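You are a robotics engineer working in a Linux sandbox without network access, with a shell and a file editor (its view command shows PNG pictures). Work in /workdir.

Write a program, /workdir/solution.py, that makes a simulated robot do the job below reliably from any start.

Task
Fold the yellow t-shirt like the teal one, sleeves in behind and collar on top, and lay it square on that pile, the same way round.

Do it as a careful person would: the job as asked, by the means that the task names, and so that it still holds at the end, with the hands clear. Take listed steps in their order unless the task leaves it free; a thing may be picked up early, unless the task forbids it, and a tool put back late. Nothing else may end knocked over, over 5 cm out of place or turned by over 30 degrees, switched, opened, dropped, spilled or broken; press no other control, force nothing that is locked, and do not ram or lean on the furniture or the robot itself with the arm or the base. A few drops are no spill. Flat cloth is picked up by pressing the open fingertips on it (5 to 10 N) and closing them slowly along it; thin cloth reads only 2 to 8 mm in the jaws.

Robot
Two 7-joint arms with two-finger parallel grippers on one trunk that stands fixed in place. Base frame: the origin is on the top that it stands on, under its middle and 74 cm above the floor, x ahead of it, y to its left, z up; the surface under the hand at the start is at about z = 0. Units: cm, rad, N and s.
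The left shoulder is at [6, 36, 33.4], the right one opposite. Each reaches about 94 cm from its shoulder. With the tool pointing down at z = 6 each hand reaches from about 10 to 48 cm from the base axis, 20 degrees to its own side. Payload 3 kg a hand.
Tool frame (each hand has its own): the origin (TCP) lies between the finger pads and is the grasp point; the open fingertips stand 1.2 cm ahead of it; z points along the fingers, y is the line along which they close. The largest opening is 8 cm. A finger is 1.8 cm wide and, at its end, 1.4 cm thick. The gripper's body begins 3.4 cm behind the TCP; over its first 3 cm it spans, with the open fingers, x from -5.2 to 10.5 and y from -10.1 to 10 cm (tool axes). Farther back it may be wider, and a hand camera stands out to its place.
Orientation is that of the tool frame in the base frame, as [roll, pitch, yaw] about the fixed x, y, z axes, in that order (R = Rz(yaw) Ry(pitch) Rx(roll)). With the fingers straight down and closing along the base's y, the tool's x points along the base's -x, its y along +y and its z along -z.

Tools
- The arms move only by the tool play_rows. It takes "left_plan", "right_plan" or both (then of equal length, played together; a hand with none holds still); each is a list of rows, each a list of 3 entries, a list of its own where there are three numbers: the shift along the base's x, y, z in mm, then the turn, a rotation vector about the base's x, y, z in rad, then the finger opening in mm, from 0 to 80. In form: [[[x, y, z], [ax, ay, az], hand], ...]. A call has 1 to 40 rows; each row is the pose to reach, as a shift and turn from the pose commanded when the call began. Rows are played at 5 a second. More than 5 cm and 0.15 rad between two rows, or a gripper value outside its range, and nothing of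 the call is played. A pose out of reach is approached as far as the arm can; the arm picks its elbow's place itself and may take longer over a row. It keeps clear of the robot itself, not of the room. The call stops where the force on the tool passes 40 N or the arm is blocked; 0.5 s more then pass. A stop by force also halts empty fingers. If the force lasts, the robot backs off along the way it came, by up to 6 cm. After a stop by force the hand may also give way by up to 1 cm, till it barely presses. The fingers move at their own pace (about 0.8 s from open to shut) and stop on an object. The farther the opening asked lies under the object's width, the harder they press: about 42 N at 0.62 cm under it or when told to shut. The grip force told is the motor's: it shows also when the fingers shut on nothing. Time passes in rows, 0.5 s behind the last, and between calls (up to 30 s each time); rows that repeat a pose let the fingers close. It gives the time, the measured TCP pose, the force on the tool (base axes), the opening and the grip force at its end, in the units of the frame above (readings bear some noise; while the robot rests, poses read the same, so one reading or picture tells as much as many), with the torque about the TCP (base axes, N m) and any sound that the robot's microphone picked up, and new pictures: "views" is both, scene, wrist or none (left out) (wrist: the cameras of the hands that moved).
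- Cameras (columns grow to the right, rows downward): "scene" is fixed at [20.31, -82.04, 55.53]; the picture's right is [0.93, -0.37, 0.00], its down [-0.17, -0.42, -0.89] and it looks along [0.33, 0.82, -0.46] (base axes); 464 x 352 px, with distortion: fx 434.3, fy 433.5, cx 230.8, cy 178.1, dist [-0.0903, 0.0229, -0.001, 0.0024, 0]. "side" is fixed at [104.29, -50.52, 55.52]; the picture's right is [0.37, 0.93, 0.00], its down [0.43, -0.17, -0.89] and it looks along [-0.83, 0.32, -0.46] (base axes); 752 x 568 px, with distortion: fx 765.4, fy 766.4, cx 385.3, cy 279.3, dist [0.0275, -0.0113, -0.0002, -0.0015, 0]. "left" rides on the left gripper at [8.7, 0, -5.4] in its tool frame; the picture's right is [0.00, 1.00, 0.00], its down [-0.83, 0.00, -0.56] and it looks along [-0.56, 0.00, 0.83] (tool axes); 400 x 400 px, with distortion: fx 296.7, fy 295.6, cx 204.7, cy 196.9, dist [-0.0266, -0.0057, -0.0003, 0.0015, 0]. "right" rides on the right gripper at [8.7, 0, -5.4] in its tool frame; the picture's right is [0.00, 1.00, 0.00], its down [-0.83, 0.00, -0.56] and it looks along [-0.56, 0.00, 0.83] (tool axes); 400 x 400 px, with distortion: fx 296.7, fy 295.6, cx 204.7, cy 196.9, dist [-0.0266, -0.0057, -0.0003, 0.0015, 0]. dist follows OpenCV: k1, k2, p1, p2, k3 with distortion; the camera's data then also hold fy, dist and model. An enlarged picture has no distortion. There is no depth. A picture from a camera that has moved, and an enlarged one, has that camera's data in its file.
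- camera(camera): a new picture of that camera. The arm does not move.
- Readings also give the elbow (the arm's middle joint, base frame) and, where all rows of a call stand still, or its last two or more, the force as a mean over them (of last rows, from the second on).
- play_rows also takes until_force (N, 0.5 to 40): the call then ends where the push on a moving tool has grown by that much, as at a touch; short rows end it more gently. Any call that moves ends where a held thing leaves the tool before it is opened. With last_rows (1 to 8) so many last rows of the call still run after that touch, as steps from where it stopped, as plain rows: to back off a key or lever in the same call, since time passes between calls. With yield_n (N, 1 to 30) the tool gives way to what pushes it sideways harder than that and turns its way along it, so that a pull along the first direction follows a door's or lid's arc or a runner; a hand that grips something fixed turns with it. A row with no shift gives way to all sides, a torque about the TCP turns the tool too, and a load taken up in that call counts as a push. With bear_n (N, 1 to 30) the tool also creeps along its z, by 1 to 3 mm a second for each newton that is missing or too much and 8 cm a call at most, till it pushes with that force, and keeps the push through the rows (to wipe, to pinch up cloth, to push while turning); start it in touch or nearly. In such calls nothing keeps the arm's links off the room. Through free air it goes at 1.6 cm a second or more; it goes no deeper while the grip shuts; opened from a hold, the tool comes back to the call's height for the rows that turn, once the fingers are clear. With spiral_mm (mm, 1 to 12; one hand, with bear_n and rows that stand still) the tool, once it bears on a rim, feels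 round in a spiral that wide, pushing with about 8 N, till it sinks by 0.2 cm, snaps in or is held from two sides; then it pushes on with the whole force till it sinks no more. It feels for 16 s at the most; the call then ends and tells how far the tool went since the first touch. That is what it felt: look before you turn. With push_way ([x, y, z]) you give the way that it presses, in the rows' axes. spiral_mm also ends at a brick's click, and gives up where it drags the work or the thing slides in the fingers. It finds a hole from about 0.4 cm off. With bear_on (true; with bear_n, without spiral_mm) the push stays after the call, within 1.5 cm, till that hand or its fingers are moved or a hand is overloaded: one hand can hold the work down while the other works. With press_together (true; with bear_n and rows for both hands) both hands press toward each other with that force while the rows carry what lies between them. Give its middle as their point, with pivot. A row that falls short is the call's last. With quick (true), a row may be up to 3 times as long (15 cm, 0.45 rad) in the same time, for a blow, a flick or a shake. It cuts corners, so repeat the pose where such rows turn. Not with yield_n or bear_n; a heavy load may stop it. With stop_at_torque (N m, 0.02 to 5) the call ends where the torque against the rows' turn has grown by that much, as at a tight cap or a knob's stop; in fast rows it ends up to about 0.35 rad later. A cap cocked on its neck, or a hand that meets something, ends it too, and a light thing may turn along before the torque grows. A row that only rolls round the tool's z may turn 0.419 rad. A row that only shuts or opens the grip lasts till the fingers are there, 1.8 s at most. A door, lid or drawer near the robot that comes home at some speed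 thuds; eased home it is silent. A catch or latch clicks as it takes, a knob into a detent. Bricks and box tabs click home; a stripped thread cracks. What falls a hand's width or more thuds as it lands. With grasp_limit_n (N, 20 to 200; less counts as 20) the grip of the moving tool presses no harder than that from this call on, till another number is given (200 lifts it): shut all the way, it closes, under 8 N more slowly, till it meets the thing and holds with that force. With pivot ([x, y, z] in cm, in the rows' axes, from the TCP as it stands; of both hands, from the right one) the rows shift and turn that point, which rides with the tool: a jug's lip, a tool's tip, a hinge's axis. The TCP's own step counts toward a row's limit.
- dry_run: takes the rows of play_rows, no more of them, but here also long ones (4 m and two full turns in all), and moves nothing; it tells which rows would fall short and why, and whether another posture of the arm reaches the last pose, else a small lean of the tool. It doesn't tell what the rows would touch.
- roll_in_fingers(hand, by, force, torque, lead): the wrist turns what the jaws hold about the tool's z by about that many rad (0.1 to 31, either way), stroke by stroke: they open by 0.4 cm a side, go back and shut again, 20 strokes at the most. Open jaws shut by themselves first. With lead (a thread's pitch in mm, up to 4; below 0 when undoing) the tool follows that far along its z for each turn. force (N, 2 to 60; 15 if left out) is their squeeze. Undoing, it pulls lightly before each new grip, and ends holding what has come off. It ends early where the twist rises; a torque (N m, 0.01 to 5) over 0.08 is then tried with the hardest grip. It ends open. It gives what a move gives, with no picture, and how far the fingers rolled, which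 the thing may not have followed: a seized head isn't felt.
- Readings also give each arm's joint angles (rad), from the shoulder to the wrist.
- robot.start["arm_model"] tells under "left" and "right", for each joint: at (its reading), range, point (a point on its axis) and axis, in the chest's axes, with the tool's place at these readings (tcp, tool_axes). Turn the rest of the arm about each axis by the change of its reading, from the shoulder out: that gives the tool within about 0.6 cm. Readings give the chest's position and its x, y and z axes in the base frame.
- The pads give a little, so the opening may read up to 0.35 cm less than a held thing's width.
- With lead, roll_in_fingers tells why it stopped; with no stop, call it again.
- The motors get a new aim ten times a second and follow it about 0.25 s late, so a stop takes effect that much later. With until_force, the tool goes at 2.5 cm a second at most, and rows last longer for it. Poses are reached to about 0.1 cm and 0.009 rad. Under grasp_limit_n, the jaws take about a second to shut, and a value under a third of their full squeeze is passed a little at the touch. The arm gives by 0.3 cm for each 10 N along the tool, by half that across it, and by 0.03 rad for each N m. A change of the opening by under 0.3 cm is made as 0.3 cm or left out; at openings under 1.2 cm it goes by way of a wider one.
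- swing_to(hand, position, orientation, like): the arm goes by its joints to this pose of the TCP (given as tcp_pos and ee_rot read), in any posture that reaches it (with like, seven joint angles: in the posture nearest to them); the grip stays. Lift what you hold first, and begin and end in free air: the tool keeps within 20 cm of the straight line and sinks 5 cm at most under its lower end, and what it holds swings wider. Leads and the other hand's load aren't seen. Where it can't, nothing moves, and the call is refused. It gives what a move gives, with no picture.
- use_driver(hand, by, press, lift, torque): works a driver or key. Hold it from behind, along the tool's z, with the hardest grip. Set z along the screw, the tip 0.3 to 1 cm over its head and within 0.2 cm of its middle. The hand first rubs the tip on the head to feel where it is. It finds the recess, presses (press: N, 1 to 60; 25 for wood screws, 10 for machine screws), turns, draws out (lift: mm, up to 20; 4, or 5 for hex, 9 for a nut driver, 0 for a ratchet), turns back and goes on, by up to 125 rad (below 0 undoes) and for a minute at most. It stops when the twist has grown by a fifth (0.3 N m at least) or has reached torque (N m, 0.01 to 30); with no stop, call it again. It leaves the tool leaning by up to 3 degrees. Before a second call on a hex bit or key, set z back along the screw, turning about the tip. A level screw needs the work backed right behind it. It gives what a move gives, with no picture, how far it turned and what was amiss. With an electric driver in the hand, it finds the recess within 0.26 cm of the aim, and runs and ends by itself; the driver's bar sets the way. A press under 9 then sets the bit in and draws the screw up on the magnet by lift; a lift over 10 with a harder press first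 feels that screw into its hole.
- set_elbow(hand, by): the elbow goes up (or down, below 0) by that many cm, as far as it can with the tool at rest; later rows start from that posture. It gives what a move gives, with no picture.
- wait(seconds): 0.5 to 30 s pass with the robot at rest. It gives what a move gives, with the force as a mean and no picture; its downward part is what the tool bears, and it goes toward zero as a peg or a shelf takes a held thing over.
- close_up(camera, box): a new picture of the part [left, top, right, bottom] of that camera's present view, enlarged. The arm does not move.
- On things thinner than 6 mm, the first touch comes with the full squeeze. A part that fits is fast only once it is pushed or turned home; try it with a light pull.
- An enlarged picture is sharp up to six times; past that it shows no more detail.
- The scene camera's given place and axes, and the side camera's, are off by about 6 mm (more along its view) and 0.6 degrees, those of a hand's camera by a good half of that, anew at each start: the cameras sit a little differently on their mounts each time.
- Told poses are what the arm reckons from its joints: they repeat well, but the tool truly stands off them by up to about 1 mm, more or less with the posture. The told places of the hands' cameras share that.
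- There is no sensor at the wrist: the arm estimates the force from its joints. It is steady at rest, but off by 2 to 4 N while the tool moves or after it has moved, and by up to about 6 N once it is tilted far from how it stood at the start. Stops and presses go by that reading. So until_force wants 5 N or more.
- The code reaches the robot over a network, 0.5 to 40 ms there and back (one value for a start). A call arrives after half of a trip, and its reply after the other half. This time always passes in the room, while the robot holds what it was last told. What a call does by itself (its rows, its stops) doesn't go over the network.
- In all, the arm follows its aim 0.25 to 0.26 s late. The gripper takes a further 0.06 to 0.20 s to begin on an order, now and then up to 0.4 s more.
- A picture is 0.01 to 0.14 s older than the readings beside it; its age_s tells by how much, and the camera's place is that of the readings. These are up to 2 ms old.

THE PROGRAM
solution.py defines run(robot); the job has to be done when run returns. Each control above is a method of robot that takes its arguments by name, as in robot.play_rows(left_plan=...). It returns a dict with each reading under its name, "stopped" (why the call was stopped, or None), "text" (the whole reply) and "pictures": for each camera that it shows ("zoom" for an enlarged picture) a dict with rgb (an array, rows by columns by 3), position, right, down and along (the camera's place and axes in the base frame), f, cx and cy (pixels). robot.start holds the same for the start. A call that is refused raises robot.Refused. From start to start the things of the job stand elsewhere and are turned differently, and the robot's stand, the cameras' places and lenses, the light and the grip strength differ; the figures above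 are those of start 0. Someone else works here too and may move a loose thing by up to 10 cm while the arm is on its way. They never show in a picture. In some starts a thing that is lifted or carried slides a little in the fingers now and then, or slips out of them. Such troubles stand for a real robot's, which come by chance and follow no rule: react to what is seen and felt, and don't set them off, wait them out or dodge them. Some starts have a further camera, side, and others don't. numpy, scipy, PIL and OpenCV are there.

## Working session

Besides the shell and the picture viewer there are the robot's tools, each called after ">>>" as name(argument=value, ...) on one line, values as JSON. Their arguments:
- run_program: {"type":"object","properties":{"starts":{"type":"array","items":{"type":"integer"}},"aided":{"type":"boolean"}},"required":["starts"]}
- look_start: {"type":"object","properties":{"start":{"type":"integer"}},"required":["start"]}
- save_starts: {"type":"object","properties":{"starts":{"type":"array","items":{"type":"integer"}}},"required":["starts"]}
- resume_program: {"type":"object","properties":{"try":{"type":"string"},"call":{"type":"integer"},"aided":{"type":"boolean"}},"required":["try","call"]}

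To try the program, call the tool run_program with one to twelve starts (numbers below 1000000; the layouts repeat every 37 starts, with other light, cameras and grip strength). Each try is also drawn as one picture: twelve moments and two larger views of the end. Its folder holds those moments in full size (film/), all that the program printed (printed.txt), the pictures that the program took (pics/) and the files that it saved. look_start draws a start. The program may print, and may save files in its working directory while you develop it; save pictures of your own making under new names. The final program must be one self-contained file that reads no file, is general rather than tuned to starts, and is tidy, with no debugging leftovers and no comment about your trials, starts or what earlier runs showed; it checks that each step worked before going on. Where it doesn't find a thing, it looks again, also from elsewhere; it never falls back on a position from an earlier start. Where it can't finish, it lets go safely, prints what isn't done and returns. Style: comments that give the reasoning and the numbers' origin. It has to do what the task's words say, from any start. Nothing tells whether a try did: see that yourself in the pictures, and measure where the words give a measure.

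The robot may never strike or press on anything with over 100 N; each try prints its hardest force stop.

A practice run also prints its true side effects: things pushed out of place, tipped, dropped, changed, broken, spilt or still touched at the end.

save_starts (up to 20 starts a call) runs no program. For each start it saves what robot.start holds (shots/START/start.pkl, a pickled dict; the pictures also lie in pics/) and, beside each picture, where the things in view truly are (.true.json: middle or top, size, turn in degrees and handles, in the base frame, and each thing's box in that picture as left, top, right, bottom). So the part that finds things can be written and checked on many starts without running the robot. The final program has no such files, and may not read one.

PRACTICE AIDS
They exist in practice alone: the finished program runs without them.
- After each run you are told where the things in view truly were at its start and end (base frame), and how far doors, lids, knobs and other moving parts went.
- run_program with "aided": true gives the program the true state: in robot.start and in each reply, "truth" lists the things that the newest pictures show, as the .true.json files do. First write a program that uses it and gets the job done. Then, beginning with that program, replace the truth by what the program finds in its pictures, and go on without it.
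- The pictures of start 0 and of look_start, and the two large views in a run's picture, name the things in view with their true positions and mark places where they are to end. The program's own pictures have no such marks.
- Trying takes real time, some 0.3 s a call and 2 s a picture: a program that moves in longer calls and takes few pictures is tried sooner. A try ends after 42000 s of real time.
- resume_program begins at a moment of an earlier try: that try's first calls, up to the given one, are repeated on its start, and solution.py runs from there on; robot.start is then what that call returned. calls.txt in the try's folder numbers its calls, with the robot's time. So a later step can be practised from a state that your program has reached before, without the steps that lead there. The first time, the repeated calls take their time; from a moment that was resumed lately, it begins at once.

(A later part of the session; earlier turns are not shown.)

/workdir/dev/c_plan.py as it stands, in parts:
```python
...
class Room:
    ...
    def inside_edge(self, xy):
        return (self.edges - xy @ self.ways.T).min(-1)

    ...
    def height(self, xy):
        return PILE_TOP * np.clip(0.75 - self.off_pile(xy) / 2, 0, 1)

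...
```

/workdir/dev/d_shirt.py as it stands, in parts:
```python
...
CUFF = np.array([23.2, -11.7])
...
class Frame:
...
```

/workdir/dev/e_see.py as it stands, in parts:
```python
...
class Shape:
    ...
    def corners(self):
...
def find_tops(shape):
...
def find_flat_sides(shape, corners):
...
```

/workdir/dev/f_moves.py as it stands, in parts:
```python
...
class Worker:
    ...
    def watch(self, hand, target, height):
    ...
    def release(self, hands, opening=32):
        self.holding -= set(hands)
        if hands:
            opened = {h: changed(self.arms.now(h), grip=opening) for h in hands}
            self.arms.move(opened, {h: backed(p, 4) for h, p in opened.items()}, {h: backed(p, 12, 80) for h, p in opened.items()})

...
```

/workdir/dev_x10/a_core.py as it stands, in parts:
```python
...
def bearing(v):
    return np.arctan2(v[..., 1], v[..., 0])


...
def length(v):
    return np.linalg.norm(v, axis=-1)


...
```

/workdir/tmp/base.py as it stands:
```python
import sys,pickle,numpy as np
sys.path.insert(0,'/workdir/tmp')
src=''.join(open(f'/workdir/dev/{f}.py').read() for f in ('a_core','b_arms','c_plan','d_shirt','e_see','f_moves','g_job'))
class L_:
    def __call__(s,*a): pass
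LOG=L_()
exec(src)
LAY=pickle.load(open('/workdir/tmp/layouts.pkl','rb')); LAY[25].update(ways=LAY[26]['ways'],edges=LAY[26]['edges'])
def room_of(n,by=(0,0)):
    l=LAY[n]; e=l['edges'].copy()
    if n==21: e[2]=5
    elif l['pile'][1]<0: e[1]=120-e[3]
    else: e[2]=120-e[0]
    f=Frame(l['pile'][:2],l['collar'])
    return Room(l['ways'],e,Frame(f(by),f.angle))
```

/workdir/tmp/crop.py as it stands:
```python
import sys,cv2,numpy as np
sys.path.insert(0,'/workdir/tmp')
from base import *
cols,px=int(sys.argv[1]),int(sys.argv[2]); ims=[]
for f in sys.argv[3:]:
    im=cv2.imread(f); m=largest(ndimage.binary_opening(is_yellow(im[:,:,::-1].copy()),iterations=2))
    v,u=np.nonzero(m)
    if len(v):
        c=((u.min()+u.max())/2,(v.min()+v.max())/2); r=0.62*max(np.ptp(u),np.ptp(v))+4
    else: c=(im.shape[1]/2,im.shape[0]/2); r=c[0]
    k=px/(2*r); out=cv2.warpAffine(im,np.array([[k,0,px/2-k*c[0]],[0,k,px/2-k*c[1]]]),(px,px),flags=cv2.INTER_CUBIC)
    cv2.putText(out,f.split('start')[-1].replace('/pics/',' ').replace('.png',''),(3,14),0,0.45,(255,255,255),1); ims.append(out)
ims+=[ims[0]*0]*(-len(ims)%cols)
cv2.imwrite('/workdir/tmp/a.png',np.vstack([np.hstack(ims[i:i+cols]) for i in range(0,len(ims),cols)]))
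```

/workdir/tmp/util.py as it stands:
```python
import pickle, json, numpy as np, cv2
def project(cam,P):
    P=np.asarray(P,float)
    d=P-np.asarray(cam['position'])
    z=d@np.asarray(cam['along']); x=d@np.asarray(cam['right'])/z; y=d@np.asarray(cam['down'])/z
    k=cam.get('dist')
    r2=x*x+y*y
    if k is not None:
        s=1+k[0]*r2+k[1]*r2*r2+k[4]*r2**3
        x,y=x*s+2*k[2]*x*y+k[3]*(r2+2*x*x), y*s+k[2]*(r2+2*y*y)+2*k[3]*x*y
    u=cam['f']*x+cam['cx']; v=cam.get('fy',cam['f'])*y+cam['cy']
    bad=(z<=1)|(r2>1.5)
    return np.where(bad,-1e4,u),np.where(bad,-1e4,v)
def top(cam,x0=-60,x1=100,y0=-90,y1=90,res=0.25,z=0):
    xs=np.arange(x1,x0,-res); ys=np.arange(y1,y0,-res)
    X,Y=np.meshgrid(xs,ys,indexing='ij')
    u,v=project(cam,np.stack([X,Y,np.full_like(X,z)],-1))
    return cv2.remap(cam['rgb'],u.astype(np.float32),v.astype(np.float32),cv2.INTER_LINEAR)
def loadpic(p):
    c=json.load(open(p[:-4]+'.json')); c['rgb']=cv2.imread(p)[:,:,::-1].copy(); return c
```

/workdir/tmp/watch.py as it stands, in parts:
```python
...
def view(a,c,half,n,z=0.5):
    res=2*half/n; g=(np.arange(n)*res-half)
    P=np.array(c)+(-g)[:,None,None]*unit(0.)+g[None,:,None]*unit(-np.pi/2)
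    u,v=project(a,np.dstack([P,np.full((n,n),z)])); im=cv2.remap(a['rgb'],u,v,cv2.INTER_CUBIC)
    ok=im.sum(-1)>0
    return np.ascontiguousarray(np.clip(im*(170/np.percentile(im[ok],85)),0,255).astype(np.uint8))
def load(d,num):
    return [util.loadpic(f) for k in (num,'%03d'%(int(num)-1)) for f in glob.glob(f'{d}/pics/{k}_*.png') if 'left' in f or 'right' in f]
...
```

View /workdir/tmp/a.png

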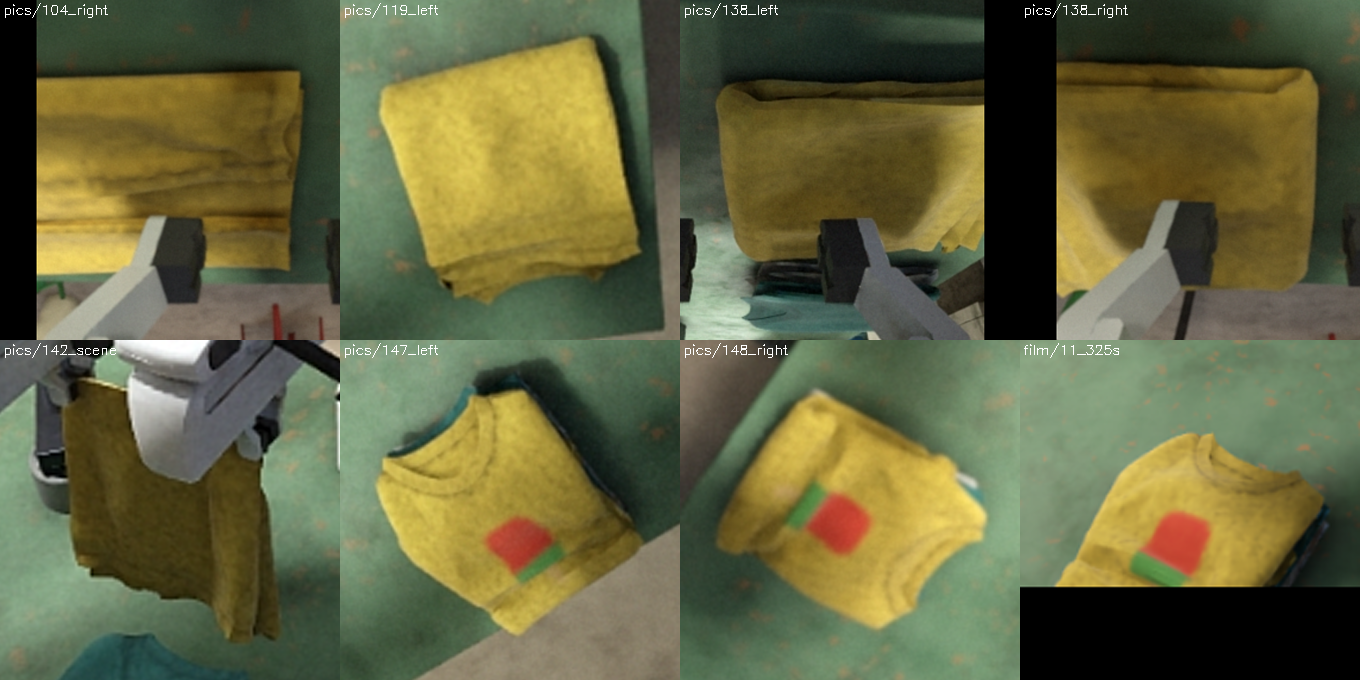

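```bash
cd /workdir; grep -E 'TRUTH|TEAL ' runs/024_start45/log.txt | awk '/LOOK side/{p=1} p' | cut -c1-170; for s in 9 11 30; do echo == $s; grep -E 'LOOK (strip|packet|landed).*TRUTH|HANG TRUTH|packet size|strip collar' runs/019_start$s/log.txt | awk '/LOOK strip/{p=1} p' | cut -c1-170; done
```

```text
LOOK side TRUTH [[22.7, 31.1, 0.3], [34.7, 45.6, 1.8], [55.6, 18.2, 0.8], [44.0, 3.1, 1.2]] neck [65.6, 16.8, 0.2] open 0.75 top 2.7 corners [[70.1, 23.4, 0.9], [38.5, 50
LOOK strip TRUTH [[30.0, 39.8, 1.2], [34.1, 44.9, 1.8], [54.7, 17.7, 0.7], [61.3, 23.7, 2.0]] neck [64.7, 16.1, 0.2] open 0.51 top 3.9 corners [[69.2, 22.7, 1.0], [37.9, 
LOOK packet TRUTH [[59.9, 15.1, 0.8], [64.6, 21.1, 0.6], [52.9, 19.0, 0.7], [60.0, 24.8, 1.1]] neck [62.8, 17.1, 0.2] open 0.26 top 3.9 corners [[67.5, 25.0, 2.4], [52.5,
PUSHED TRUTH [[59.9, 15.1, 0.8], [64.6, 21.1, 0.6], [52.9, 19.0, 0.7], [60.0, 24.8, 1.1]] neck [62.8, 17.1, 0.2] open 0.26 top 3.9 corners [[67.5, 25.0, 2.4], [52.5, 37.1
PUSHED TEAL [37.6, 2.4, 3.1] 49.0
LOOK packet TRUTH [[59.9, 15.1, 0.8], [64.6, 21.1, 0.6], [52.9, 19.0, 0.7], [60.0, 24.8, 1.1]] neck [62.8, 17.1, 0.2] open 0.26 top 3.9 corners [[67.5, 25.0, 2.4], [52.5,
HANG TRUTH [[25.0, 5.4, 9.8], [32.7, 13.4, 9.6], [23.3, 7.9, 15.0], [31.0, 13.0, 13.7]] neck [26.9, 11.0, 6.3] open 0.09 top 28.9 corners [[37.1, 13.8, 12.7], [33.0, 18.5
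HANG TEAL [37.6, 2.4, 3.1] 49.0
LOOK landed TRUTH [[29.6, 1.1, 4.6], [39.6, 8.0, 5.8], [33.1, 0.3, 7.3], [37.9, 6.2, 5.5]] neck [30.4, 8.3, 4.3] open 0.27 top 8.1 corners [[51.7, 1.5, 6.5], [37.7, 14.4,
LOOK home TRUTH [[38.7, 13.0, 4.6], [48.6, 19.9, 5.8], [42.2, 12.2, 7.3], [47.0, 18.1, 5.4]] neck [39.5, 20.2, 4.3] open 0.27 top 8.1 corners [[60.8, 13.5, 6.5], [46.7, 2
LOOK home TEAL [46.7, 14.3, 3.1] 49.0
== 9
LOOK strip TRUTH [[38.2, 10.8, 1.2], [42.8, 6.2, 1.8], [15.0, -12.4, 2.2], [21.8, -18.8, 0.9]] neck [14.3, -23.9, 0.2] open 0.54 top 2.4 corners [[20.3, -29.0, 0.6], [48.
strip collar 0.14 [-0.68, 0.01] -0.01 edges [[9.1, 9.1, 9.0, 9.0, 9.1, 9.3, 9.2, 9.0, 8.9, 8.9, 9.2, 9.0], [9.2, 9.2, 9.1, 9.2, 9.2, 9.1, 9.1, 9.1, 9.0, 9.2, 9.1, 8.9]] b
LOOK packet TRUTH [[11.3, -18.1, 0.6], [22.1, -25.1, 1.6], [15.9, -11.7, 1.5], [23.0, -17.9, 0.6]] neck [15.6, -23.1, 0.2] open 0.28 top 4.1 corners [[21.6, -28.1, 0.5], 
packet size [19.28, 21.37] right [9.7, 9.4, 9.4, 9.4, 9.5, 9.3, 9.2] left [-9.6, -9.4, -9.5, -9.3, -9.4, -9.4, -9.5] fold [-10.7, -10.6, -10.4, -10.5, -10.3, -10.2, -9.9]
HANG TRUTH [[43.6, -30.7, 5.3], [54.0, -40.6, 6.6], [45.2, -31.3, 10.9], [52.4, -36.2, 11.7]] neck [51.0, -34.7, 2.9] open 0.08 top 25.5 corners [[53.3, -44.0, 6.7], [56.
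LOOK landed TRUTH [[37.6, -36.4, 0.6], [47.6, -48.0, 1.6], [37.8, -40.9, 2.2], [43.1, -45.4, 4.0]] neck [46.9, -40.0, 0.2] open 0.28 top 7.4 corners [[52.8, -46.5, 0.8], 
packet size [20.64, 21.27] right [9.2, 9.4, 10.0, 10.1, 10.1, 10.0, 9.7] left [-10.1, -9.3, -9.5, -9.6, -10.1, -10.5, -9.8] fold [-10.4, -10.5, -10.7, -10.5, -10.4, -10.4
LOOK landed TRUTH [[33.8, -41.9, 3.3], [41.9, -54.2, 3.8], [33.4, -45.8, 4.9], [37.1, -52.0, 5.8]] neck [40.6, -47.4, 0.5] open 0.27 top 7.5 corners [[46.8, -53.4, 2.5], 
packet size [20.58, 22.75] right [10.2, 9.4, 9.3, 9.7, 10.2, 10.0, 9.9] left [-9.5, -9.2, -9.7, -10.3, -10.2, -9.9, -9.5] fold [-11.2, -10.3, -9.8, -9.3, -8.9, -10.4, -10
== 11
LOOK strip TRUTH [[41.2, 12.2, 1.3], [45.0, 6.6, 1.7], [13.6, -7.8, 1.5], [20.5, -13.8, 1.1]] neck [11.1, -17.5, 0.2] open 0.52 top 3.8 corners [[49.0, 3.2, 0.2], [38.5, 
strip collar 0.13 [-0.27, -0.14] -0.02 edges [[9.0, 9.1, 9.1, 9.0, 9.0, 8.9, 8.9, 8.8, 8.7, 8.7, 8.8, 8.6], [9.2, 9.1, 9.2, 9.0, 9.0, 8.7, 8.7, 8.6, 8.8, 8.8, 8.7, 8.7]] 
LOOK packet TRUTH [[7.2, -13.2, 0.6], [13.2, -19.0, 0.4], [14.6, -7.4, 0.9], [21.4, -13.7, 0.9]] neck [12.3, -17.1, 0.2] open 0.26 top 3.9 corners [[32.9, -10.9, 1.7], [2
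packet size [18.6, 21.38] right [9.4, 9.2, 9.2, 9.2, 9.1, 9.1, 9.2] left [-9.2, -9.1, -9.2, -9.3, -9.2, -9.1, -9.2] fold [-10.7, -10.7, -10.6, -10.5, -10.5, -10.4, -10.3]
HANG TRUTH [[38.1, -19.3, 4.3], [47.9, -28.6, 4.3], [40.7, -22.0, 10.2], [48.2, -26.6, 12.7]] neck [46.5, -24.0, 3.7] open 0.09 top 25.4 corners [[46.9, -33.9, 6.3], [52.
LOOK landed TRUTH [[31.9, -23.2, 1.0], [42.5, -34.5, 0.3], [32.4, -31.3, 0.5], [38.0, -37.3, 2.9]] neck [42.5, -30.1, 0.2] open 0.28 top 8.4 corners [[33.6, -48.3, 5.5], 
packet size [21.82, 21.07] right [9.1, 9.3, 9.7, 10.4, 10.9, 10.9, 10.5] left [-9.3, -9.1, -9.7, -10.3, -10.7, -10.9, -10.9] fold [-9.3, -9.6, -10.0, -10.3, -10.4, -10.5,
LOOK landed TRUTH [[27.9, -29.8, 1.5], [37.6, -41.9, 1.0], [28.0, -37.8, 1.1], [32.4, -44.6, 4.2]] neck [36.6, -38.3, 0.2] open 0.27 top 8.0 corners [[25.7, -56.5, 6.1], 
packet size [21.17, 20.75] right [8.5, 8.5, 9.4, 10.1, 9.7, 9.4, 10.1] left [-8.8, -9.2, -9.1, -9.5, -9.6, -10.3, -11.0] fold [-9.0, -9.5, -10.0, -10.4, -10.2, -9.8, -9.6
LOOK landed TRUTH [[27.6, -30.4, 1.6], [37.3, -42.5, 1.0], [27.7, -38.2, 1.1], [31.8, -45.0, 4.4]] neck [35.6, -38.9, 0.2] open 0.27 top 7.6 corners [[25.2, -57.2, 5.9], 
packet size [21.23, 20.51] right [8.6, 8.3, 9.4, 10.1, 9.7, 9.2, 10.1] left [-8.7, -9.3, -9.3, -9.6, -9.6, -10.2, -10.9] fold [-9.8, -10.0, -10.1, -10.1, -10.2, -10.0, -9
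== 30
LOOK strip TRUTH [[20.6, -6.7, 0.6], [25.4, -2.8, 1.4], [33.5, -32.8, 2.7], [42.5, -31.1, 1.2]] neck [44.8, -39.9, 0.2] open 0.5 top 3.4 corners [[49.4, -38.3, 0.2], [29.
strip collar 0.25 [-0.69, 0.78] -0.01 edges [[8.2, 8.3, 8.5, 8.6, 8.7, 8.7, 8.5, 8.5, 8.3, 8.3, 8.2, 8.5], [8.0, 8.2, 8.5, 8.7, 8.7, 8.7, 8.6, 8.6, 8.6, 8.5, 8.4, 8.0]] b
LOOK packet TRUTH [[36.6, -36.9, 2.8], [46.9, -38.2, 2.0], [33.2, -32.4, 1.9], [42.0, -30.2, 0.9]] neck [44.4, -38.8, 0.2] open 0.24 top 5.4 corners [[48.9, -37.2, 0.2], 
packet size [17.96, 20.03] right [9.1, 8.9, 8.8, 8.8, 8.7, 8.7, 8.6] left [-8.9, -9.0, -8.9, -8.8, -8.7, -8.7, -8.4] fold [-10.0, -10.1, -10.0, -9.6, -9.6, -9.4, -9.1] to
HANG TRUTH [[36.4, -30.0, 3.6], [47.1, -39.8, 3.7], [39.7, -30.5, 13.5], [46.0, -34.3, 11.6]] neck [44.3, -32.8, 2.6] open 0.09 top 24.5 corners [[50.1, -37.0, 15.9], [37
LOOK landed TRUTH [[33.3, -31.9, 0.1], [44.3, -45.0, 0.2], [32.0, -39.2, 3.0], [38.1, -41.8, 2.3]] neck [42.5, -35.8, 0.2] open 0.26 top 9.8 corners [[46.7, -42.3, 1.2], 
packet size [20.08, 21.11] right [9.2, 9.2, 8.7, 9.3, 9.8, 9.7, 9.4] left [-9.3, -9.0, -9.0, -9.0, -10.2, -9.4, -9.0] fold [-9.5, -10.1, -10.5, -10.5, -10.2, -9.9, -9.4] 
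LOOK landed TRUTH [[24.6, -38.9, 4.5], [36.7, -48.9, 5.7], [22.3, -47.1, 5.5], [28.5, -49.3, 5.1]] neck [32.3, -42.2, 4.5] open 0.28 top 9.1 corners [[24.0, -62.1, 7.6], 
packet size [20.78, 23.75] right [8.6, 9.0, 9.3, 9.5, 10.0, 10.2, 10.4] left [-8.5, -9.1, -9.5, -10.2, -10.3, -10.2, -9.9] fold [-10.9, -11.3, -11.5, -11.9, -11.8, -11.1,
LOOK landed TRUTH [[24.1, -39.2, 4.8], [36.1, -50.1, 6.1], [21.4, -48.2, 5.5], [27.5, -50.5, 5.1]] neck [31.3, -44.5, 4.3] open 0.27 top 8.7 corners [[22.3, -63.7, 6.4], 
packet size [21.14, 21.44] right [8.7, 9.4, 9.1, 9.7, 10.1, 10.2, 10.2] left [-8.9, -9.1, -9.2, -9.8, -10.1, -10.2, -9.9] fold [-10.2, -10.5, -10.7, -10.4, -10.3, -10.2, 
```

```bash
cd /workdir; grep -H 'SAMPLE hem' runs/024_start*/log.txt | sed 's/runs\/024_start//; s/\/log.txt:SAMPLE//' | sort -k5,5n -k8,8n; ls runs/024_start37/pics | grep png | sed -n 20,32p
```

```text
63 hem1.3 5.5 one 28 8 w 0.16 0.14 F 6.1 dt 6.1 False 077
63 hem2.6 0 steps 28 13 w 0.17 0.16 F 24.0 dt 4.1 False 072
40 hem2.6 5.5 one 28 8 w 0.18 0.16 F 7.8 dt 6.1 False 074
52 hem2.6 -5.5 one 28 4 w 0.18 0.18 F 4.0 dt 2.1 False 045
63 hem2.6 -11 plain 28 4 w 0.22 0.22 F 4.8 dt 6.4 False 062
37 hem2.6 -11 plain 28 13 w 0.23 0.23 F 14.0 dt 2.0 False 059
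48 hem1.3 11 one 28 8 w 0.24 0.24 F 6.5 dt 1.7 False 080
48 hem1.3 0 plain 28 8 w 0.28 0.24 F 8.8 dt 6.4 False 071
52 hem1.3 0 one 28 13 w 0.28 0.25 F 14.6 dt 6.1 False 050
44 hem1.3 0 one 28 4 w 0.29 0.26 F 3.1 dt 6.1 False 051
63 hem1.3 -5.5 plain 28 13 w 0.3 0.29 F 3.8 dt 6.7 False 068
63 hem2.6 11 plain 28 8 w 0.31 0.3 F 4.1 dt 2.6 False 082
37 hem2.6 0 steps 28 8 w 0.34 0.3 F 8.2 dt 6.9 False 069
44 hem1.3 11 steps 42 4 w 0.0 0.0 F 3.7 dt 2.6 False 061
37 hem2.6 11 plain 42 13 w 0.19 0.19 F 14.5 dt 2.0 False 080
40 hem1.3 0 one 42 13 w 0.22 0.22 F 3.5 dt 2.4 False 069
40 hem1.3 11 plain 42 13 w 0.23 0.23 F 7.7 dt 2.1 False 079
40 hem2.6 -5.5 one 42 4 w 0.32 0.32 F 3.7 dt 2.4 False 065
44 hem1.3 -11 one 42 8 w 0.36 0.36 F 9.6 dt 2.9 False 041
48 hem1.3 -11 plain 42 8 w 0.36 0.36 F 10.5 dt 2.5 False 060
52 hem1.3 11 plain 42 4 w 0.37 0.37 F 4.4 dt 2.7 False 060
52 hem1.3 -11 one 42 4 w 0.39 0.39 F 5.0 dt 6.2 False 041
52 hem2.6 5.5 one 42 8 w 0.39 0.37 F 8.4 dt 6.1 False 055
48 hem2.6 -5.5 one 42 4 w 0.44 0.4 F 3.9 dt 6.1 False 065
48 hem2.6 5.5 steps 42 8 w 0.44 0.4 F 7.8 dt 8.7 False 076
37 hem1.3 -5.5 one 42 4 w 0.49 0.3 F 3.8 dt 6.2 False 064
37 hem1.3 5.5 plain 42 8 w 0.49 0.49 F 9.9 dt 6.4 False 075
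44 hem2.6 -5.5 steps 42 13 w 0.49 0.44 F 12.8 dt 8.5 False 046
40 hem1.3 -11 plain 42 8 w 0.5 0.45 F 6.6 dt 6.5 False 061
44 hem2.6 5.5 plain 42 13 w 0.57 0.49 F 11.9 dt 6.4 False 057
059_scene.png
064_left.png
064_scene.png
069_left.png
069_scene.png
075_left.png
075_scene.png
080_left.png
080_scene.png
135_left.png
136_right.png
```

```bash
cd /workdir; python - <<'E'
import cv2,numpy as np
L=[(63,77,'28 .16'),(48,80,'28 .24'),(48,71,'28 .28'),(37,69,'28 .34'),(40,69,'42 .22'),(40,65,'42 .32'),(44,41,'42 .36'),(48,60,'42 .36'),(52,55,'42 .39'),(48,76,'42 .44'),(37,75,'42 .49'),(40,61,'42 .5')]
ims=[]
import glob
for s,n,t in L:
    f=[p for p in glob.glob(f'runs/024_start{s}/pics/{n:03d}_*.png') if 'scene' not in p and 'side' not in p][0]
    im=cv2.imread(f)[90:400,45:355]; im=cv2.resize(im,(340,340)); im=np.clip(im*1.4,0,255).astype(np.uint8)
    cv2.putText(im,f'{s} {t}',(3,16),0,0.55,(255,255,255),2); ims.append(im)
cv2.imwrite('tmp/a.png',np.vstack([np.hstack(ims[i:i+4]) for i in range(0,12,4)]))
E
```

```text
(no output)
```

View /workdir/tmp/a.png

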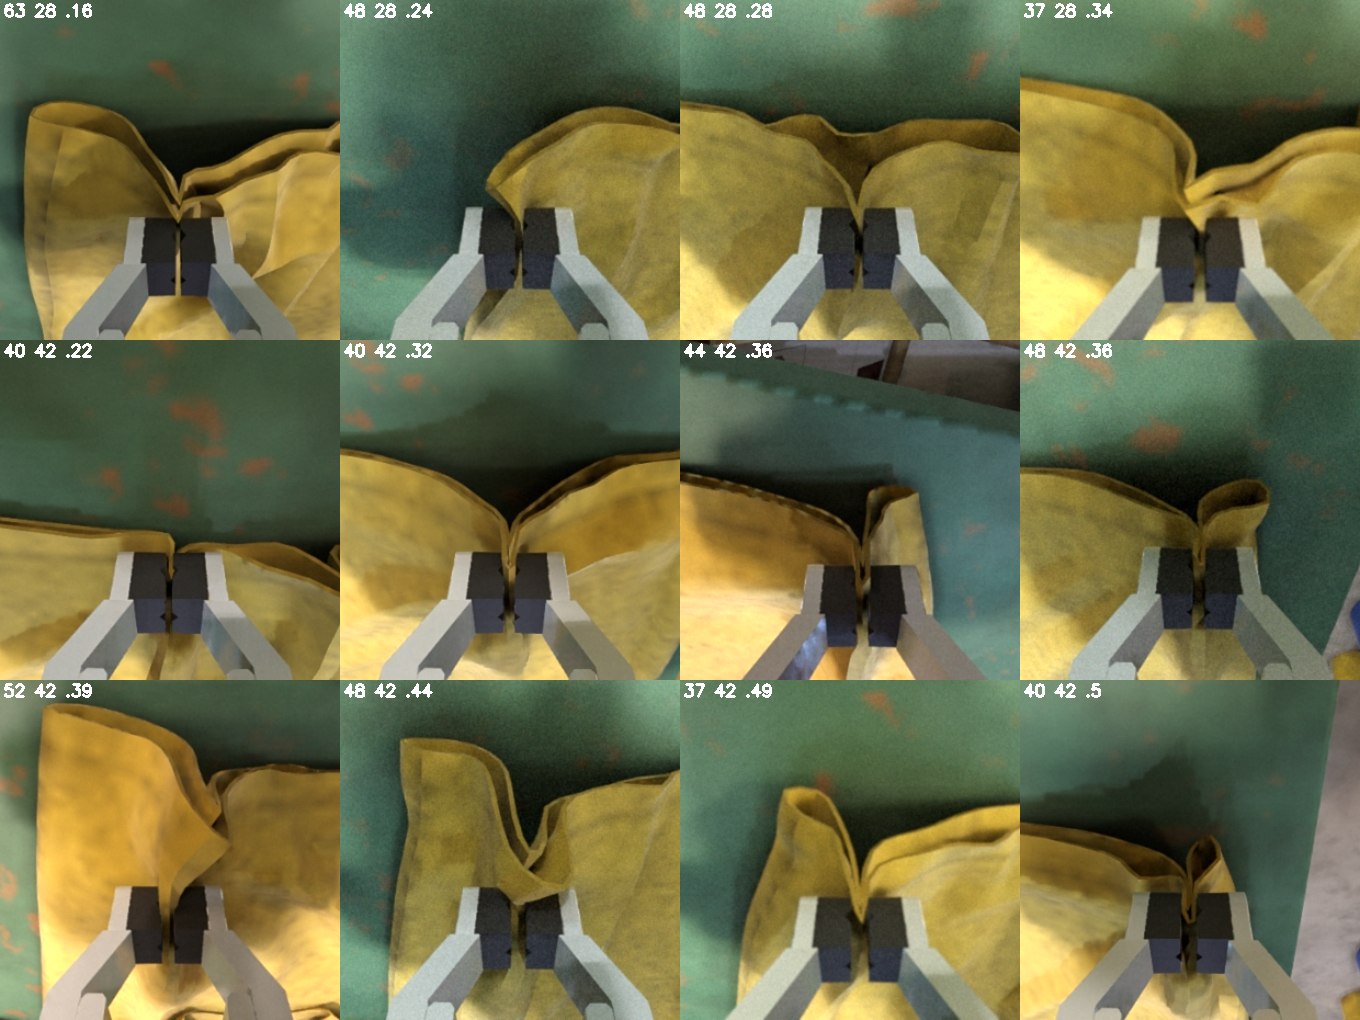

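```bash
cd /workdir
cat tmp/watch.py; cat tmp/seq.py; python tmp/seq.py runs/019_start* | cut -c1-330
```

```text
import sys,glob,os,re,ast,numpy as np,cv2
sys.path.insert(0,'/workdir/dev'); sys.path.insert(0,'/workdir/tmp')
from a_core import *
import util
def entries(d,pat):
    out=[];last=None
    for l in open(d+'/log.txt'):
        m=re.match(r'(.*) PICS (\d+)',l)
        if m and re.search(pat,m.group(1)): last=[m.group(1),m.group(2),None]; out.append(last)
        elif m: last=None
        m=re.match(r'(.*) TRUTH (\[\[.*\]\]) neck (\[.*?\])',l)
        if m and last: last[2]=ast.literal_eval(m.group(2))+[ast.literal_eval(m.group(3))]
    keep=[]
    for e in out:
        if keep and e[2] and keep[-1][2] and abs(np.array(e[2])-keep[-1][2]).max()<1.0 and e[0]==keep[-1][0]: continue
        keep.append(e)
    return keep
def view(a,c,half,n,z=0.5):
    res=2*half/n; g=(np.arange(n)*res-half)
    P=np.array(c)+(-g)[:,None,None]*unit(0.)+g[None,:,None]*unit(-np.pi/2)
    u,v=project(a,np.dstack([P,np.full((n,n),z)])); im=cv2.remap(a['rgb'],u,v,cv2.INTER_CUBIC)
    ok=im.sum(-1)>0
    return np.ascontiguousarray(np.clip(im*(170/np.percentile(im[ok],85)),0,255).astype(np.uint8))
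def load(d,num):
    return [util.loadpic(f) for k in (num,'%03d'%(int(num)-1)) for f in glob.glob(f'{d}/pics/{k}_*.png') if 'left' in f or 'right' in f]
if __name__=='__main__':
    pat,cols,n=sys.argv[1],int(sys.argv[2]),int(sys.argv[3]); half=float(os.environ.get('HALF',32))
    ims=[]
    for d in sys.argv[4:]:
        for tag,num,tr in entries(d,pat):
            for a in load(d,num)[:1]:
                z=5.5 if 'END' in tag else 0.5
                g=Grid((35,-5),60,0.5); m=largest(g.sample(a,is_yellow(a['rgb']),z)>0.5); p=g.xy[m]; c=(p.max(0)+p.min(0))/2 if len(p) else np.array((35,0))
                im=view(a,c,half,n,z); cv2.putText(im,d.split('_start')[1]+' '+num+' '+tag.split()[-1],(4,14),0,0.5,(255,255,255))
                for name,q in zip(('H2','H1','S1','S2','N'),tr or []):
                    u,v=int((half-(q[1]-c[1]))*n/2/half),int((half-(q[0]-c[0]))*n/2/half)
                    col=(255,0,255) if q[2]<4 and q[2]>-1 else (0,255,255)
                    cv2.circle(im,(u,v),2,col,-1); cv2.putText(im,name,(u+3,v-3),0,0.35,col)
                ims.append(im)
    ims+=[np.zeros_like(ims[0])]*(-len(ims)%cols)
    cv2.imwrite('/workdir/tmp/a.png',np.vstack([np.hstack(ims[i:i+cols]) for i in range(0,len(ims),cols)])[:,:,::-1])
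import sys,re
for d in sys.argv[1:]:
    t='0'; out=[]
    for l in open(d+'/log.txt'):
        m=re.match(r'm\d+ t=(\d+)',l)
        if m: t=m[1]
        if l.startswith('CONE'): out.append(f"{t}:cone"+('H' if 'True' in l else ''))
        elif l.startswith('WIDE'): out.append('wide')
        elif l.startswith('END LAY'): out.append(f"{t}:"+l.split()[2])
        elif l.startswith('SIDE'): out.append(f"{t}:side"+('' if 'last True' in l else '*'))
        elif l.startswith('SETBACK'): out.append('!'+l.split(None,1)[1][:18].strip())
        elif re.match('LOOK (strip|packet|landed) PICS',l): out.append(f"{t}:"+l.split()[1].upper())
        elif re.match('DRAW|PUSH|DONE|FAILED|GIVE',l): out.append(f"{t}:"+l.split()[0])
        elif re.match('LOOK open TRUTH',l): out.append('('+re.search(r'\] open (\S+)',l)[1]+')')
    print(d.split('start')[-1],' '.join(out),'end',t)
0 5:cone wide (0.67) 91:shoulders (0.89) 121:side 156:hem (0.76) 181:coneH wide (0.49) end 238
1 4:cone wide (0.71) 67:coneH wide (0.62) !stopped in row 3 ( (0.62) !stopped in row 4 ( (0.62) !stopped in row 5 ( (0.62) !stopped in row 5 ( (0.62) !stopped in row 5 ( (0.62) !stopped in row 5 ( (0.62) !stopped in row 4 ( end 232
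11 4:cone wide (0.72) 96:hem (0.97) 131:side 168:STRIP 193:PACKET 227:LANDED 242:LANDED 253:LANDED end 253
12 5:cone wide (0.69) 94:hem (0.93) 130:side 165:side* (0.74) 195:side 223:hem (0.67) end 240
15 5:cone wide (0.65) 90:shoulders (0.84) 120:side 149:hem (0.78) 167:coneH wide (0.62) !a pinch caught not end 234
21 5:cone wide (0.53) 72:coneH wide (0.66) 153:hem (0.94) 191:side 226:shoulders (0.7) end 246
3 5:cone wide (0.66) 96:side 133:shoulders !the cloth slipped wide (0.55) 178:coneH wide (0.53) end 233
30 4:cone wide (0.73) 90:shoulders (0.83) 124:hem (0.87) !a pinch caught not (0.87) 189:side 228:STRIP 264:PACKET !an arm fell short 302:LANDED 315:LANDED 328:LANDED end 328
4 5:cone wide (0.68) 85:side 121:side* (0.75) 154:hem (0.74) 187:side 220:side* (0.71) end 234
5 5:cone wide (0.66) 92:hem (0.94) !a pinch caught not (0.95) 157:side* (0.8) 194:side 208:coneH wide (0.7) end 261
8 5:cone wide (0.73) 62:coneH !stopped in row 10 (0.58) 96:cone wide (0.53) 159:shoulders (0.59) 202:hem (0.88) !a pinch caught not end 243
9 5:cone wide (0.71) 92:hem (0.97) 127:side 173:STRIP 201:PACKET 234:LANDED 249:LANDED end 249
```

```bash
cd /workdir; cat > tmp/t87.py <<'E'
import sys,re,ast,glob,os
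sys.path.insert(0,'/workdir/tmp')
import watch
from base import *
def states(d):
    prev='start'; out=[]; room=None
    for l in open(d+'/log.txt'):
        if l.startswith('END LAY'): prev=l.split()[2]
        elif l.startswith('WIDE'): prev='wide'
        elif l.startswith('SIDE'): prev='side'
        elif l.startswith('SETBACK'): prev='setback'
        m=re.match(r'LOOK (\w+) PICS (\d+)',l)
        if m: out.append([prev,m[1],m[2],None])
        m=re.match(r'LOOK \w+ TRUTH (\[\[.*\]\]) neck (\[.*?\])',l)
        if m and out: out[-1][3]=np.array(ast.literal_eval(m[1])+[ast.literal_eval(m[2])])
    return out
if __name__=='__main__':
  ims=[]; n=int(sys.argv[3]); cols=int(sys.argv[2]); half=33
  for d in sys.argv[4:]:
    s=int(d.split('start')[1]); room=room_of(s%37)
    for prev,stage,num,tr in states(d):
        if not re.fullmatch(sys.argv[1],prev) or tr is None: continue
        pics=watch.load(d,num); c=tr[:,:2].mean(0)
        shape=Shape(pics,c,(lambda xy: room.height(xy)+0.5) if room.pile.origin[1]<0 else 0.5); c=(shape.points.max(0)+shape.points.min(0))/2
        tops=find_tops(shape); corners=shape.corners()
        good=[k for k in corners if k.flaw<0.8 and all(length(k.apex-top(CUFF))>11 for _,top in tops)]
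        hem=[(round(float(length(a.apex-b.apex)),1)) for a,b in itertools.permutations(good,2) for frame in [Frame(b.apex,bearing(a.apex-b.apex)+np.pi/2)]
             if abs(length(a.apex-b.apex)-32.6)<2 and all(frame.axes[1]@sum(k.edges)>0.7 and abs(k.edges@frame.axes[0]).max()>0.95 for k in (a,b))]
        sides=[(int(col.sign),round(f,2),[round(g,2) for g,t in tops if t.sign==col.sign]) for f,col,h in find_flat_sides(shape,good)]
        print(d[5:8],s,num,prev,'hem',hem,'sides',sides,'H flaws',[min([round(float(k.flaw),2) for k in corners if length(k.apex-p[:2])<4]+[9]) for p in tr[:2]],'edge',room.inside_edge(tr[:2,:2]).round(),'z',tr[:2,2],'area',round(shape.area))
        im=watch.view(pics[0],c,half,n); cv2.putText(im,f'{s} {num} {prev} '+('HEM' if hem else ''),(4,14),0,0.5,(255,255,255))
        px=lambda q:(int((half-(q[1]-c[1]))*n/2/half),int((half-(q[0]-c[0]))*n/2/half))
        for name,q in zip(('H2','H1','S1','S2','N'),tr): cv2.putText(im,name,px(q),0,0.35,(255,0,255))
        for k in corners:
            if k.flaw<1.3: cv2.circle(im,px(k.apex),4,(0,0,255) if k.flaw<0.8 else (255,0,0),1)
        ims.append(im)
  ims+=[np.zeros_like(ims[0])]*(-len(ims)%cols)
  cv2.imwrite('/workdir/tmp/a.png',np.vstack([np.hstack(ims[i:i+cols]) for i in range(0,len(ims),cols)])[:,:,::-1])
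E
python tmp/t87.py shoulders 5 280 runs/019_start* runs/024_start*
```

```text
019 0 053 shoulders hem [30.9] sides [(1, np.float64(0.23), []), (-1, np.float64(0.15), [])] H flaws [0.28, 0.27] edge [-0. 30.] z [1.1 0.6] area 1340
019 15 054 shoulders hem [31.5] sides [(-1, np.float64(0.15), [])] H flaws [0.28, 0.57] edge [ 0. 30.] z [0.2 0.4] area 1267
019 21 121 shoulders hem [] sides [] H flaws [9, 0.43] edge [22. 15.] z [0.1 0.2] area 1038
019 30 053 shoulders hem [] sides [] H flaws [0.21, 0.33] edge [ 6. 33.] z [0.2 1. ] area 1225
019 8 097 shoulders hem [32.3] sides [] H flaws [0.6, 0.45] edge [18. 24.] z [0.4 1.9] area 879
024 37 052 shoulders hem [31.4] sides [(-1, np.float64(0.1), []), (1, np.float64(0.35), [])] H flaws [0.27, 0.35] edge [ 2. 33.] z [0.4 0.7] area 1324
024 38 068 shoulders hem [31.2] sides [(-1, np.float64(0.26), []), (1, np.float64(0.3), [])] H flaws [0.24, 0.37] edge [5. 3.] z [0.2 0.2] area 1340
024 40 053 shoulders hem [31.1] sides [(-1, np.float64(0.29), []), (1, np.float64(0.23), [0.31])] H flaws [0.31, 0.36] edge [ 1. 32.] z [1.3 0.6] area 1382
024 42 068 shoulders hem [] sides [] H flaws [0.61, 0.44] edge [ 4. 32.] z [0.4 0.2] area 1212
024 42 144 shoulders hem [34.5] sides [(-1, np.float64(0.28), [])] H flaws [0.38, 0.5] edge [ 6. 28.] z [0.5 0.9] area 1161
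024 48 053 shoulders hem [31.4] sides [(-1, np.float64(0.28), []), (1, np.float64(0.28), [])] H flaws [0.22, 0.26] edge [ 2. 34.] z [0.2 1.2] area 1298
024 49 135 shoulders hem [30.9] sides [(1, np.float64(0.59), [])] H flaws [0.61, 0.78] edge [31.  5.] z [0.9 0.6] area 1256
024 63 054 shoulders hem [30.7] sides [(-1, np.float64(0.12), []), (1, np.float64(0.28), [])] H flaws [0.18, 0.35] edge [ 0. 30.] z [0.4 1. ] area 1293
```

View /workdir/tmp/a.png

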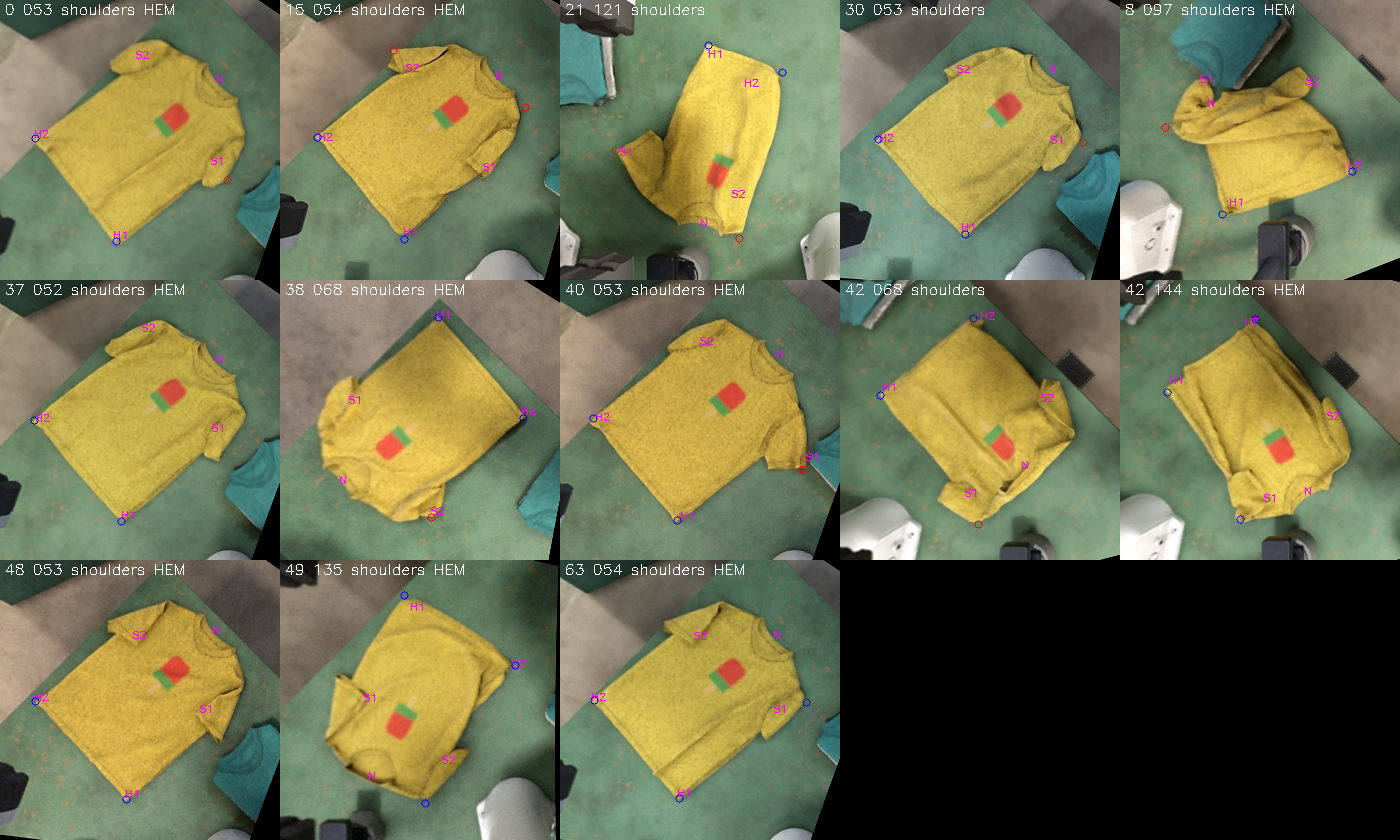

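```bash
cd /workdir; python tmp/t87.py hem 5 280 runs/019_start* runs/024_start* | sed 's/np.float64//g'
```

```text
019 0 090 hem hem [32.2] sides [] H flaws [9, 9] edge [25. 27.] z [0.2 0.5] area 1151
019 11 055 hem hem [32.3] sides [(-1, (0.09), [0.2]), (1, (0.25), [0.34])] H flaws [0.3, 0.33] edge [19. 23.] z [1.2 1.5] area 1445
019 12 054 hem hem [31.4] sides [(1, (0.25), [0.41]), (-1, (0.15), [0.51])] H flaws [0.45, 0.39] edge [ 9. 31.] z [1.8 2.1] area 1370
019 12 125 hem hem [31.0] sides [] H flaws [9, 9] edge [18. 32.] z [1.5 0.6] area 985
019 15 088 hem hem [31.9] sides [] H flaws [9, 9] edge [14.  8.] z [0.2 0.5] area 1168
019 21 087 hem hem [] sides [(-1, (0.35), [0.28])] H flaws [0.35, 0.39] edge [33.  9.] z [2.1 1.7] area 1383
019 30 072 hem hem [31.1] sides [(1, (0.32), []), (-1, (0.37), [])] H flaws [0.33, 0.23] edge [11. 28.] z [0.3 0.5] area 1278
019 4 090 hem hem [31.6] sides [(1, (0.33), [])] H flaws [9, 9] edge [5. 8.] z [0.2 0.5] area 1090
019 5 053 hem hem [31.3] sides [(1, (0.4), []), (-1, (0.32), [0.29])] H flaws [0.32, 0.37] edge [13. 27.] z [2.1 1.4] area 1389
019 8 139 hem hem [32.7] sides [(1, (0.31), [])] H flaws [0.21, 0.49] edge [21. 24.] z [0.5 0.9] area 1357
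019 9 056 hem hem [31.9] sides [(-1, (0.18), [0.27]), (1, (0.3), [0.49])] H flaws [0.25, 0.27] edge [18. 22.] z [1.3 0.7] area 1424
024 38 146 hem hem [30.8] sides [] H flaws [9, 9] edge [19. 28.] z [1.3 1. ] area 998
024 45 068 hem hem [32.0] sides [(1, (0.12), []), (-1, (0.14), [0.22])] H flaws [0.25, 0.24] edge [5. 3.] z [0.7 1.2] area 1424
024 46 123 hem hem [31.5] sides [(-1, (0.44), []), (1, (0.25), [0.26])] H flaws [0.27, 0.36] edge [19. 23.] z [1.6 1.3] area 1343
```

View /workdir/tmp/a.png

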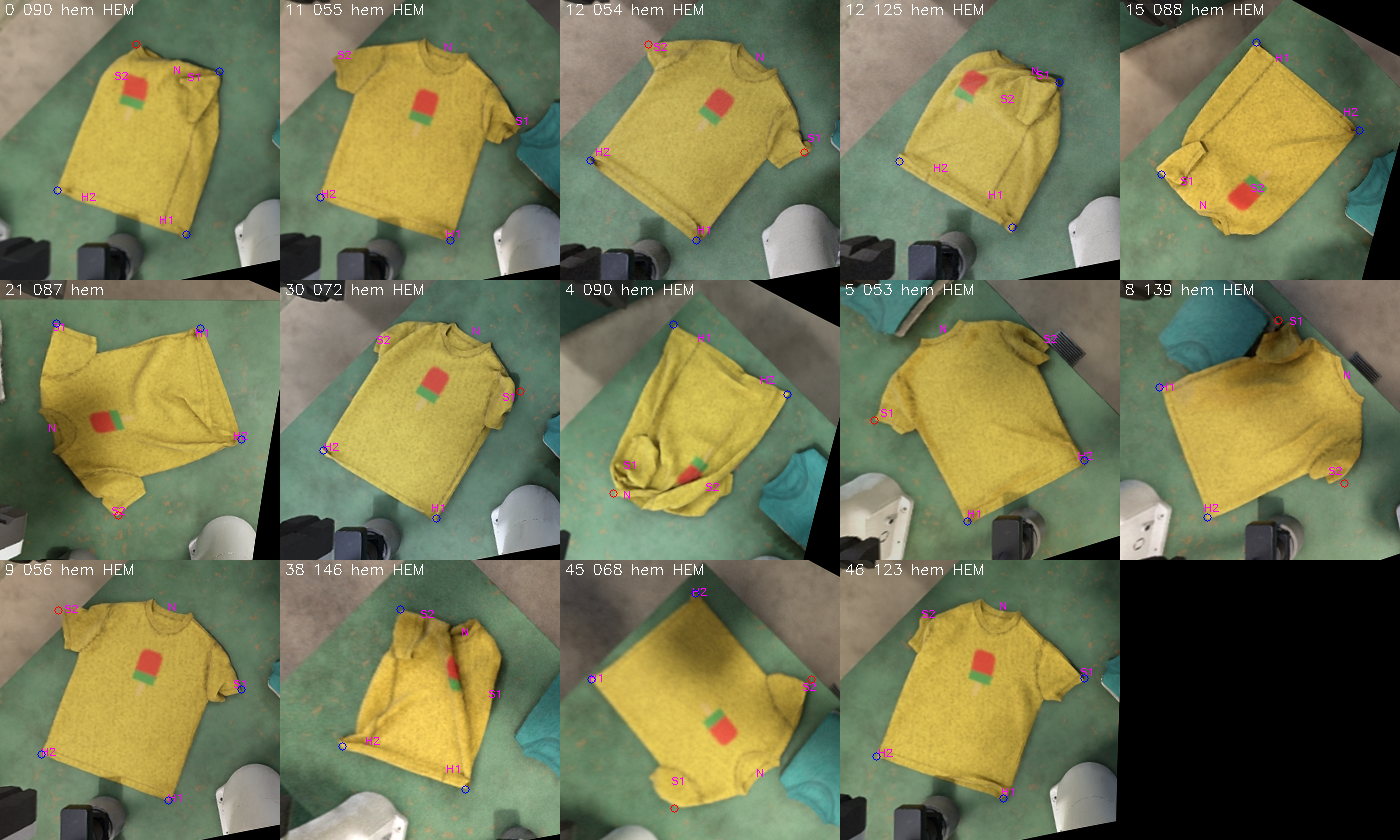

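```bash
cd /workdir; for d in runs/019_start* runs/024_start*; do awk -v d=${d#runs/} '/^END LAY/{p=$3} /^WIDE/{p="wide"} /^  side /{c[$2]=$4} /^m[0-9]+ .*l:.*r:/{match($0,/w[0-9.]+ e/); a=substr($0,RSTART,RLENGTH-2); s=substr($0,RSTART+5); match(s,/w[0-9.]+ e/); b=substr(s,RSTART,RLENGTH-2); if(want){print d,"after",q,a,b,info; want=0}} /^SIDE/{want=1; q=p; p="side"; info=$0}' $d/log.txt; done | cut -c1-130;  python tmp/t87.py side 6 230 runs/019_start* runs/024_start* >/dev/null
```

```text
019_start0 after shoulders w0.21 w0.36 SIDE berth [30.0, -8.0] 220 1 drag 4 rough False last True
019_start11 after hem w0.35 w0.37 SIDE berth [28.0, -6.0] 220 1 drag 9 rough False last True
019_start12 after hem w0.34 w0.25 SIDE berth [40.0, -10.0] 130 1 drag 4 rough False last True
019_start12 after side w0.39 w0.45 SIDE berth [40.0, -10.0] 130 1 drag 4 rough False last False
019_start12 after side w0.39 w0.28 SIDE berth [40.0, -10.0] 130 1 drag 4 rough False last True
019_start15 after shoulders w0.27 w0.35 SIDE berth [34.0, -18.0] 300 1 drag 14 rough False last True
019_start21 after hem w0.36 w0.27 SIDE berth [46.0, -8.0] 70 1 drag 9 rough False last True
019_start3 after wide w0.35 w0.34 SIDE berth [42.0, -6.0] 140 1 drag 4 rough True last True
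019_start30 after hem w0.29 w0.38 SIDE berth [36.0, -20.0] 300 1 drag 14 rough False last True
019_start4 after wide w0.32 w0.32 SIDE berth [42.0, -6.0] 140 1 drag 4 rough True last True
019_start4 after side w0.24 w0.24 SIDE berth [42.0, -6.0] 140 1 drag 4 rough False last False
019_start4 after hem w0.24 w0.28 SIDE berth [32.0, -14.0] 140 -1 drag 14 rough False last True
019_start4 after side w0.32 w0.24 SIDE berth [42.0, -6.0] 140 1 drag 4 rough False last False
019_start5 after hem w0.33 w0.27 SIDE berth [36.0, 4.0] 220 -1 drag 4 rough False last False
019_start5 after side w0.27 w0.27 SIDE berth [36.0, 4.0] 220 -1 drag 4 rough False last True
019_start9 after hem w0.36 w0.36 SIDE berth [28.0, -10.0] 230 1 drag 9 rough False last True
024_start38 after shoulders w0.38  SIDE berth [36.0, 22.0] 70 -1 drag 14 last True
024_start42 after shoulders w0.31 w0.4 SIDE berth [28.0, 18.0] 230 1 drag 14 last True
024_start45 after hem w0.37 w0.26 SIDE berth [48.0, 26.0] 320 -1 drag 14 last True
024_start49 after shoulders w0.37 w0.37 SIDE berth [30.0, -16.0] 150 -1 drag 14 last True
```

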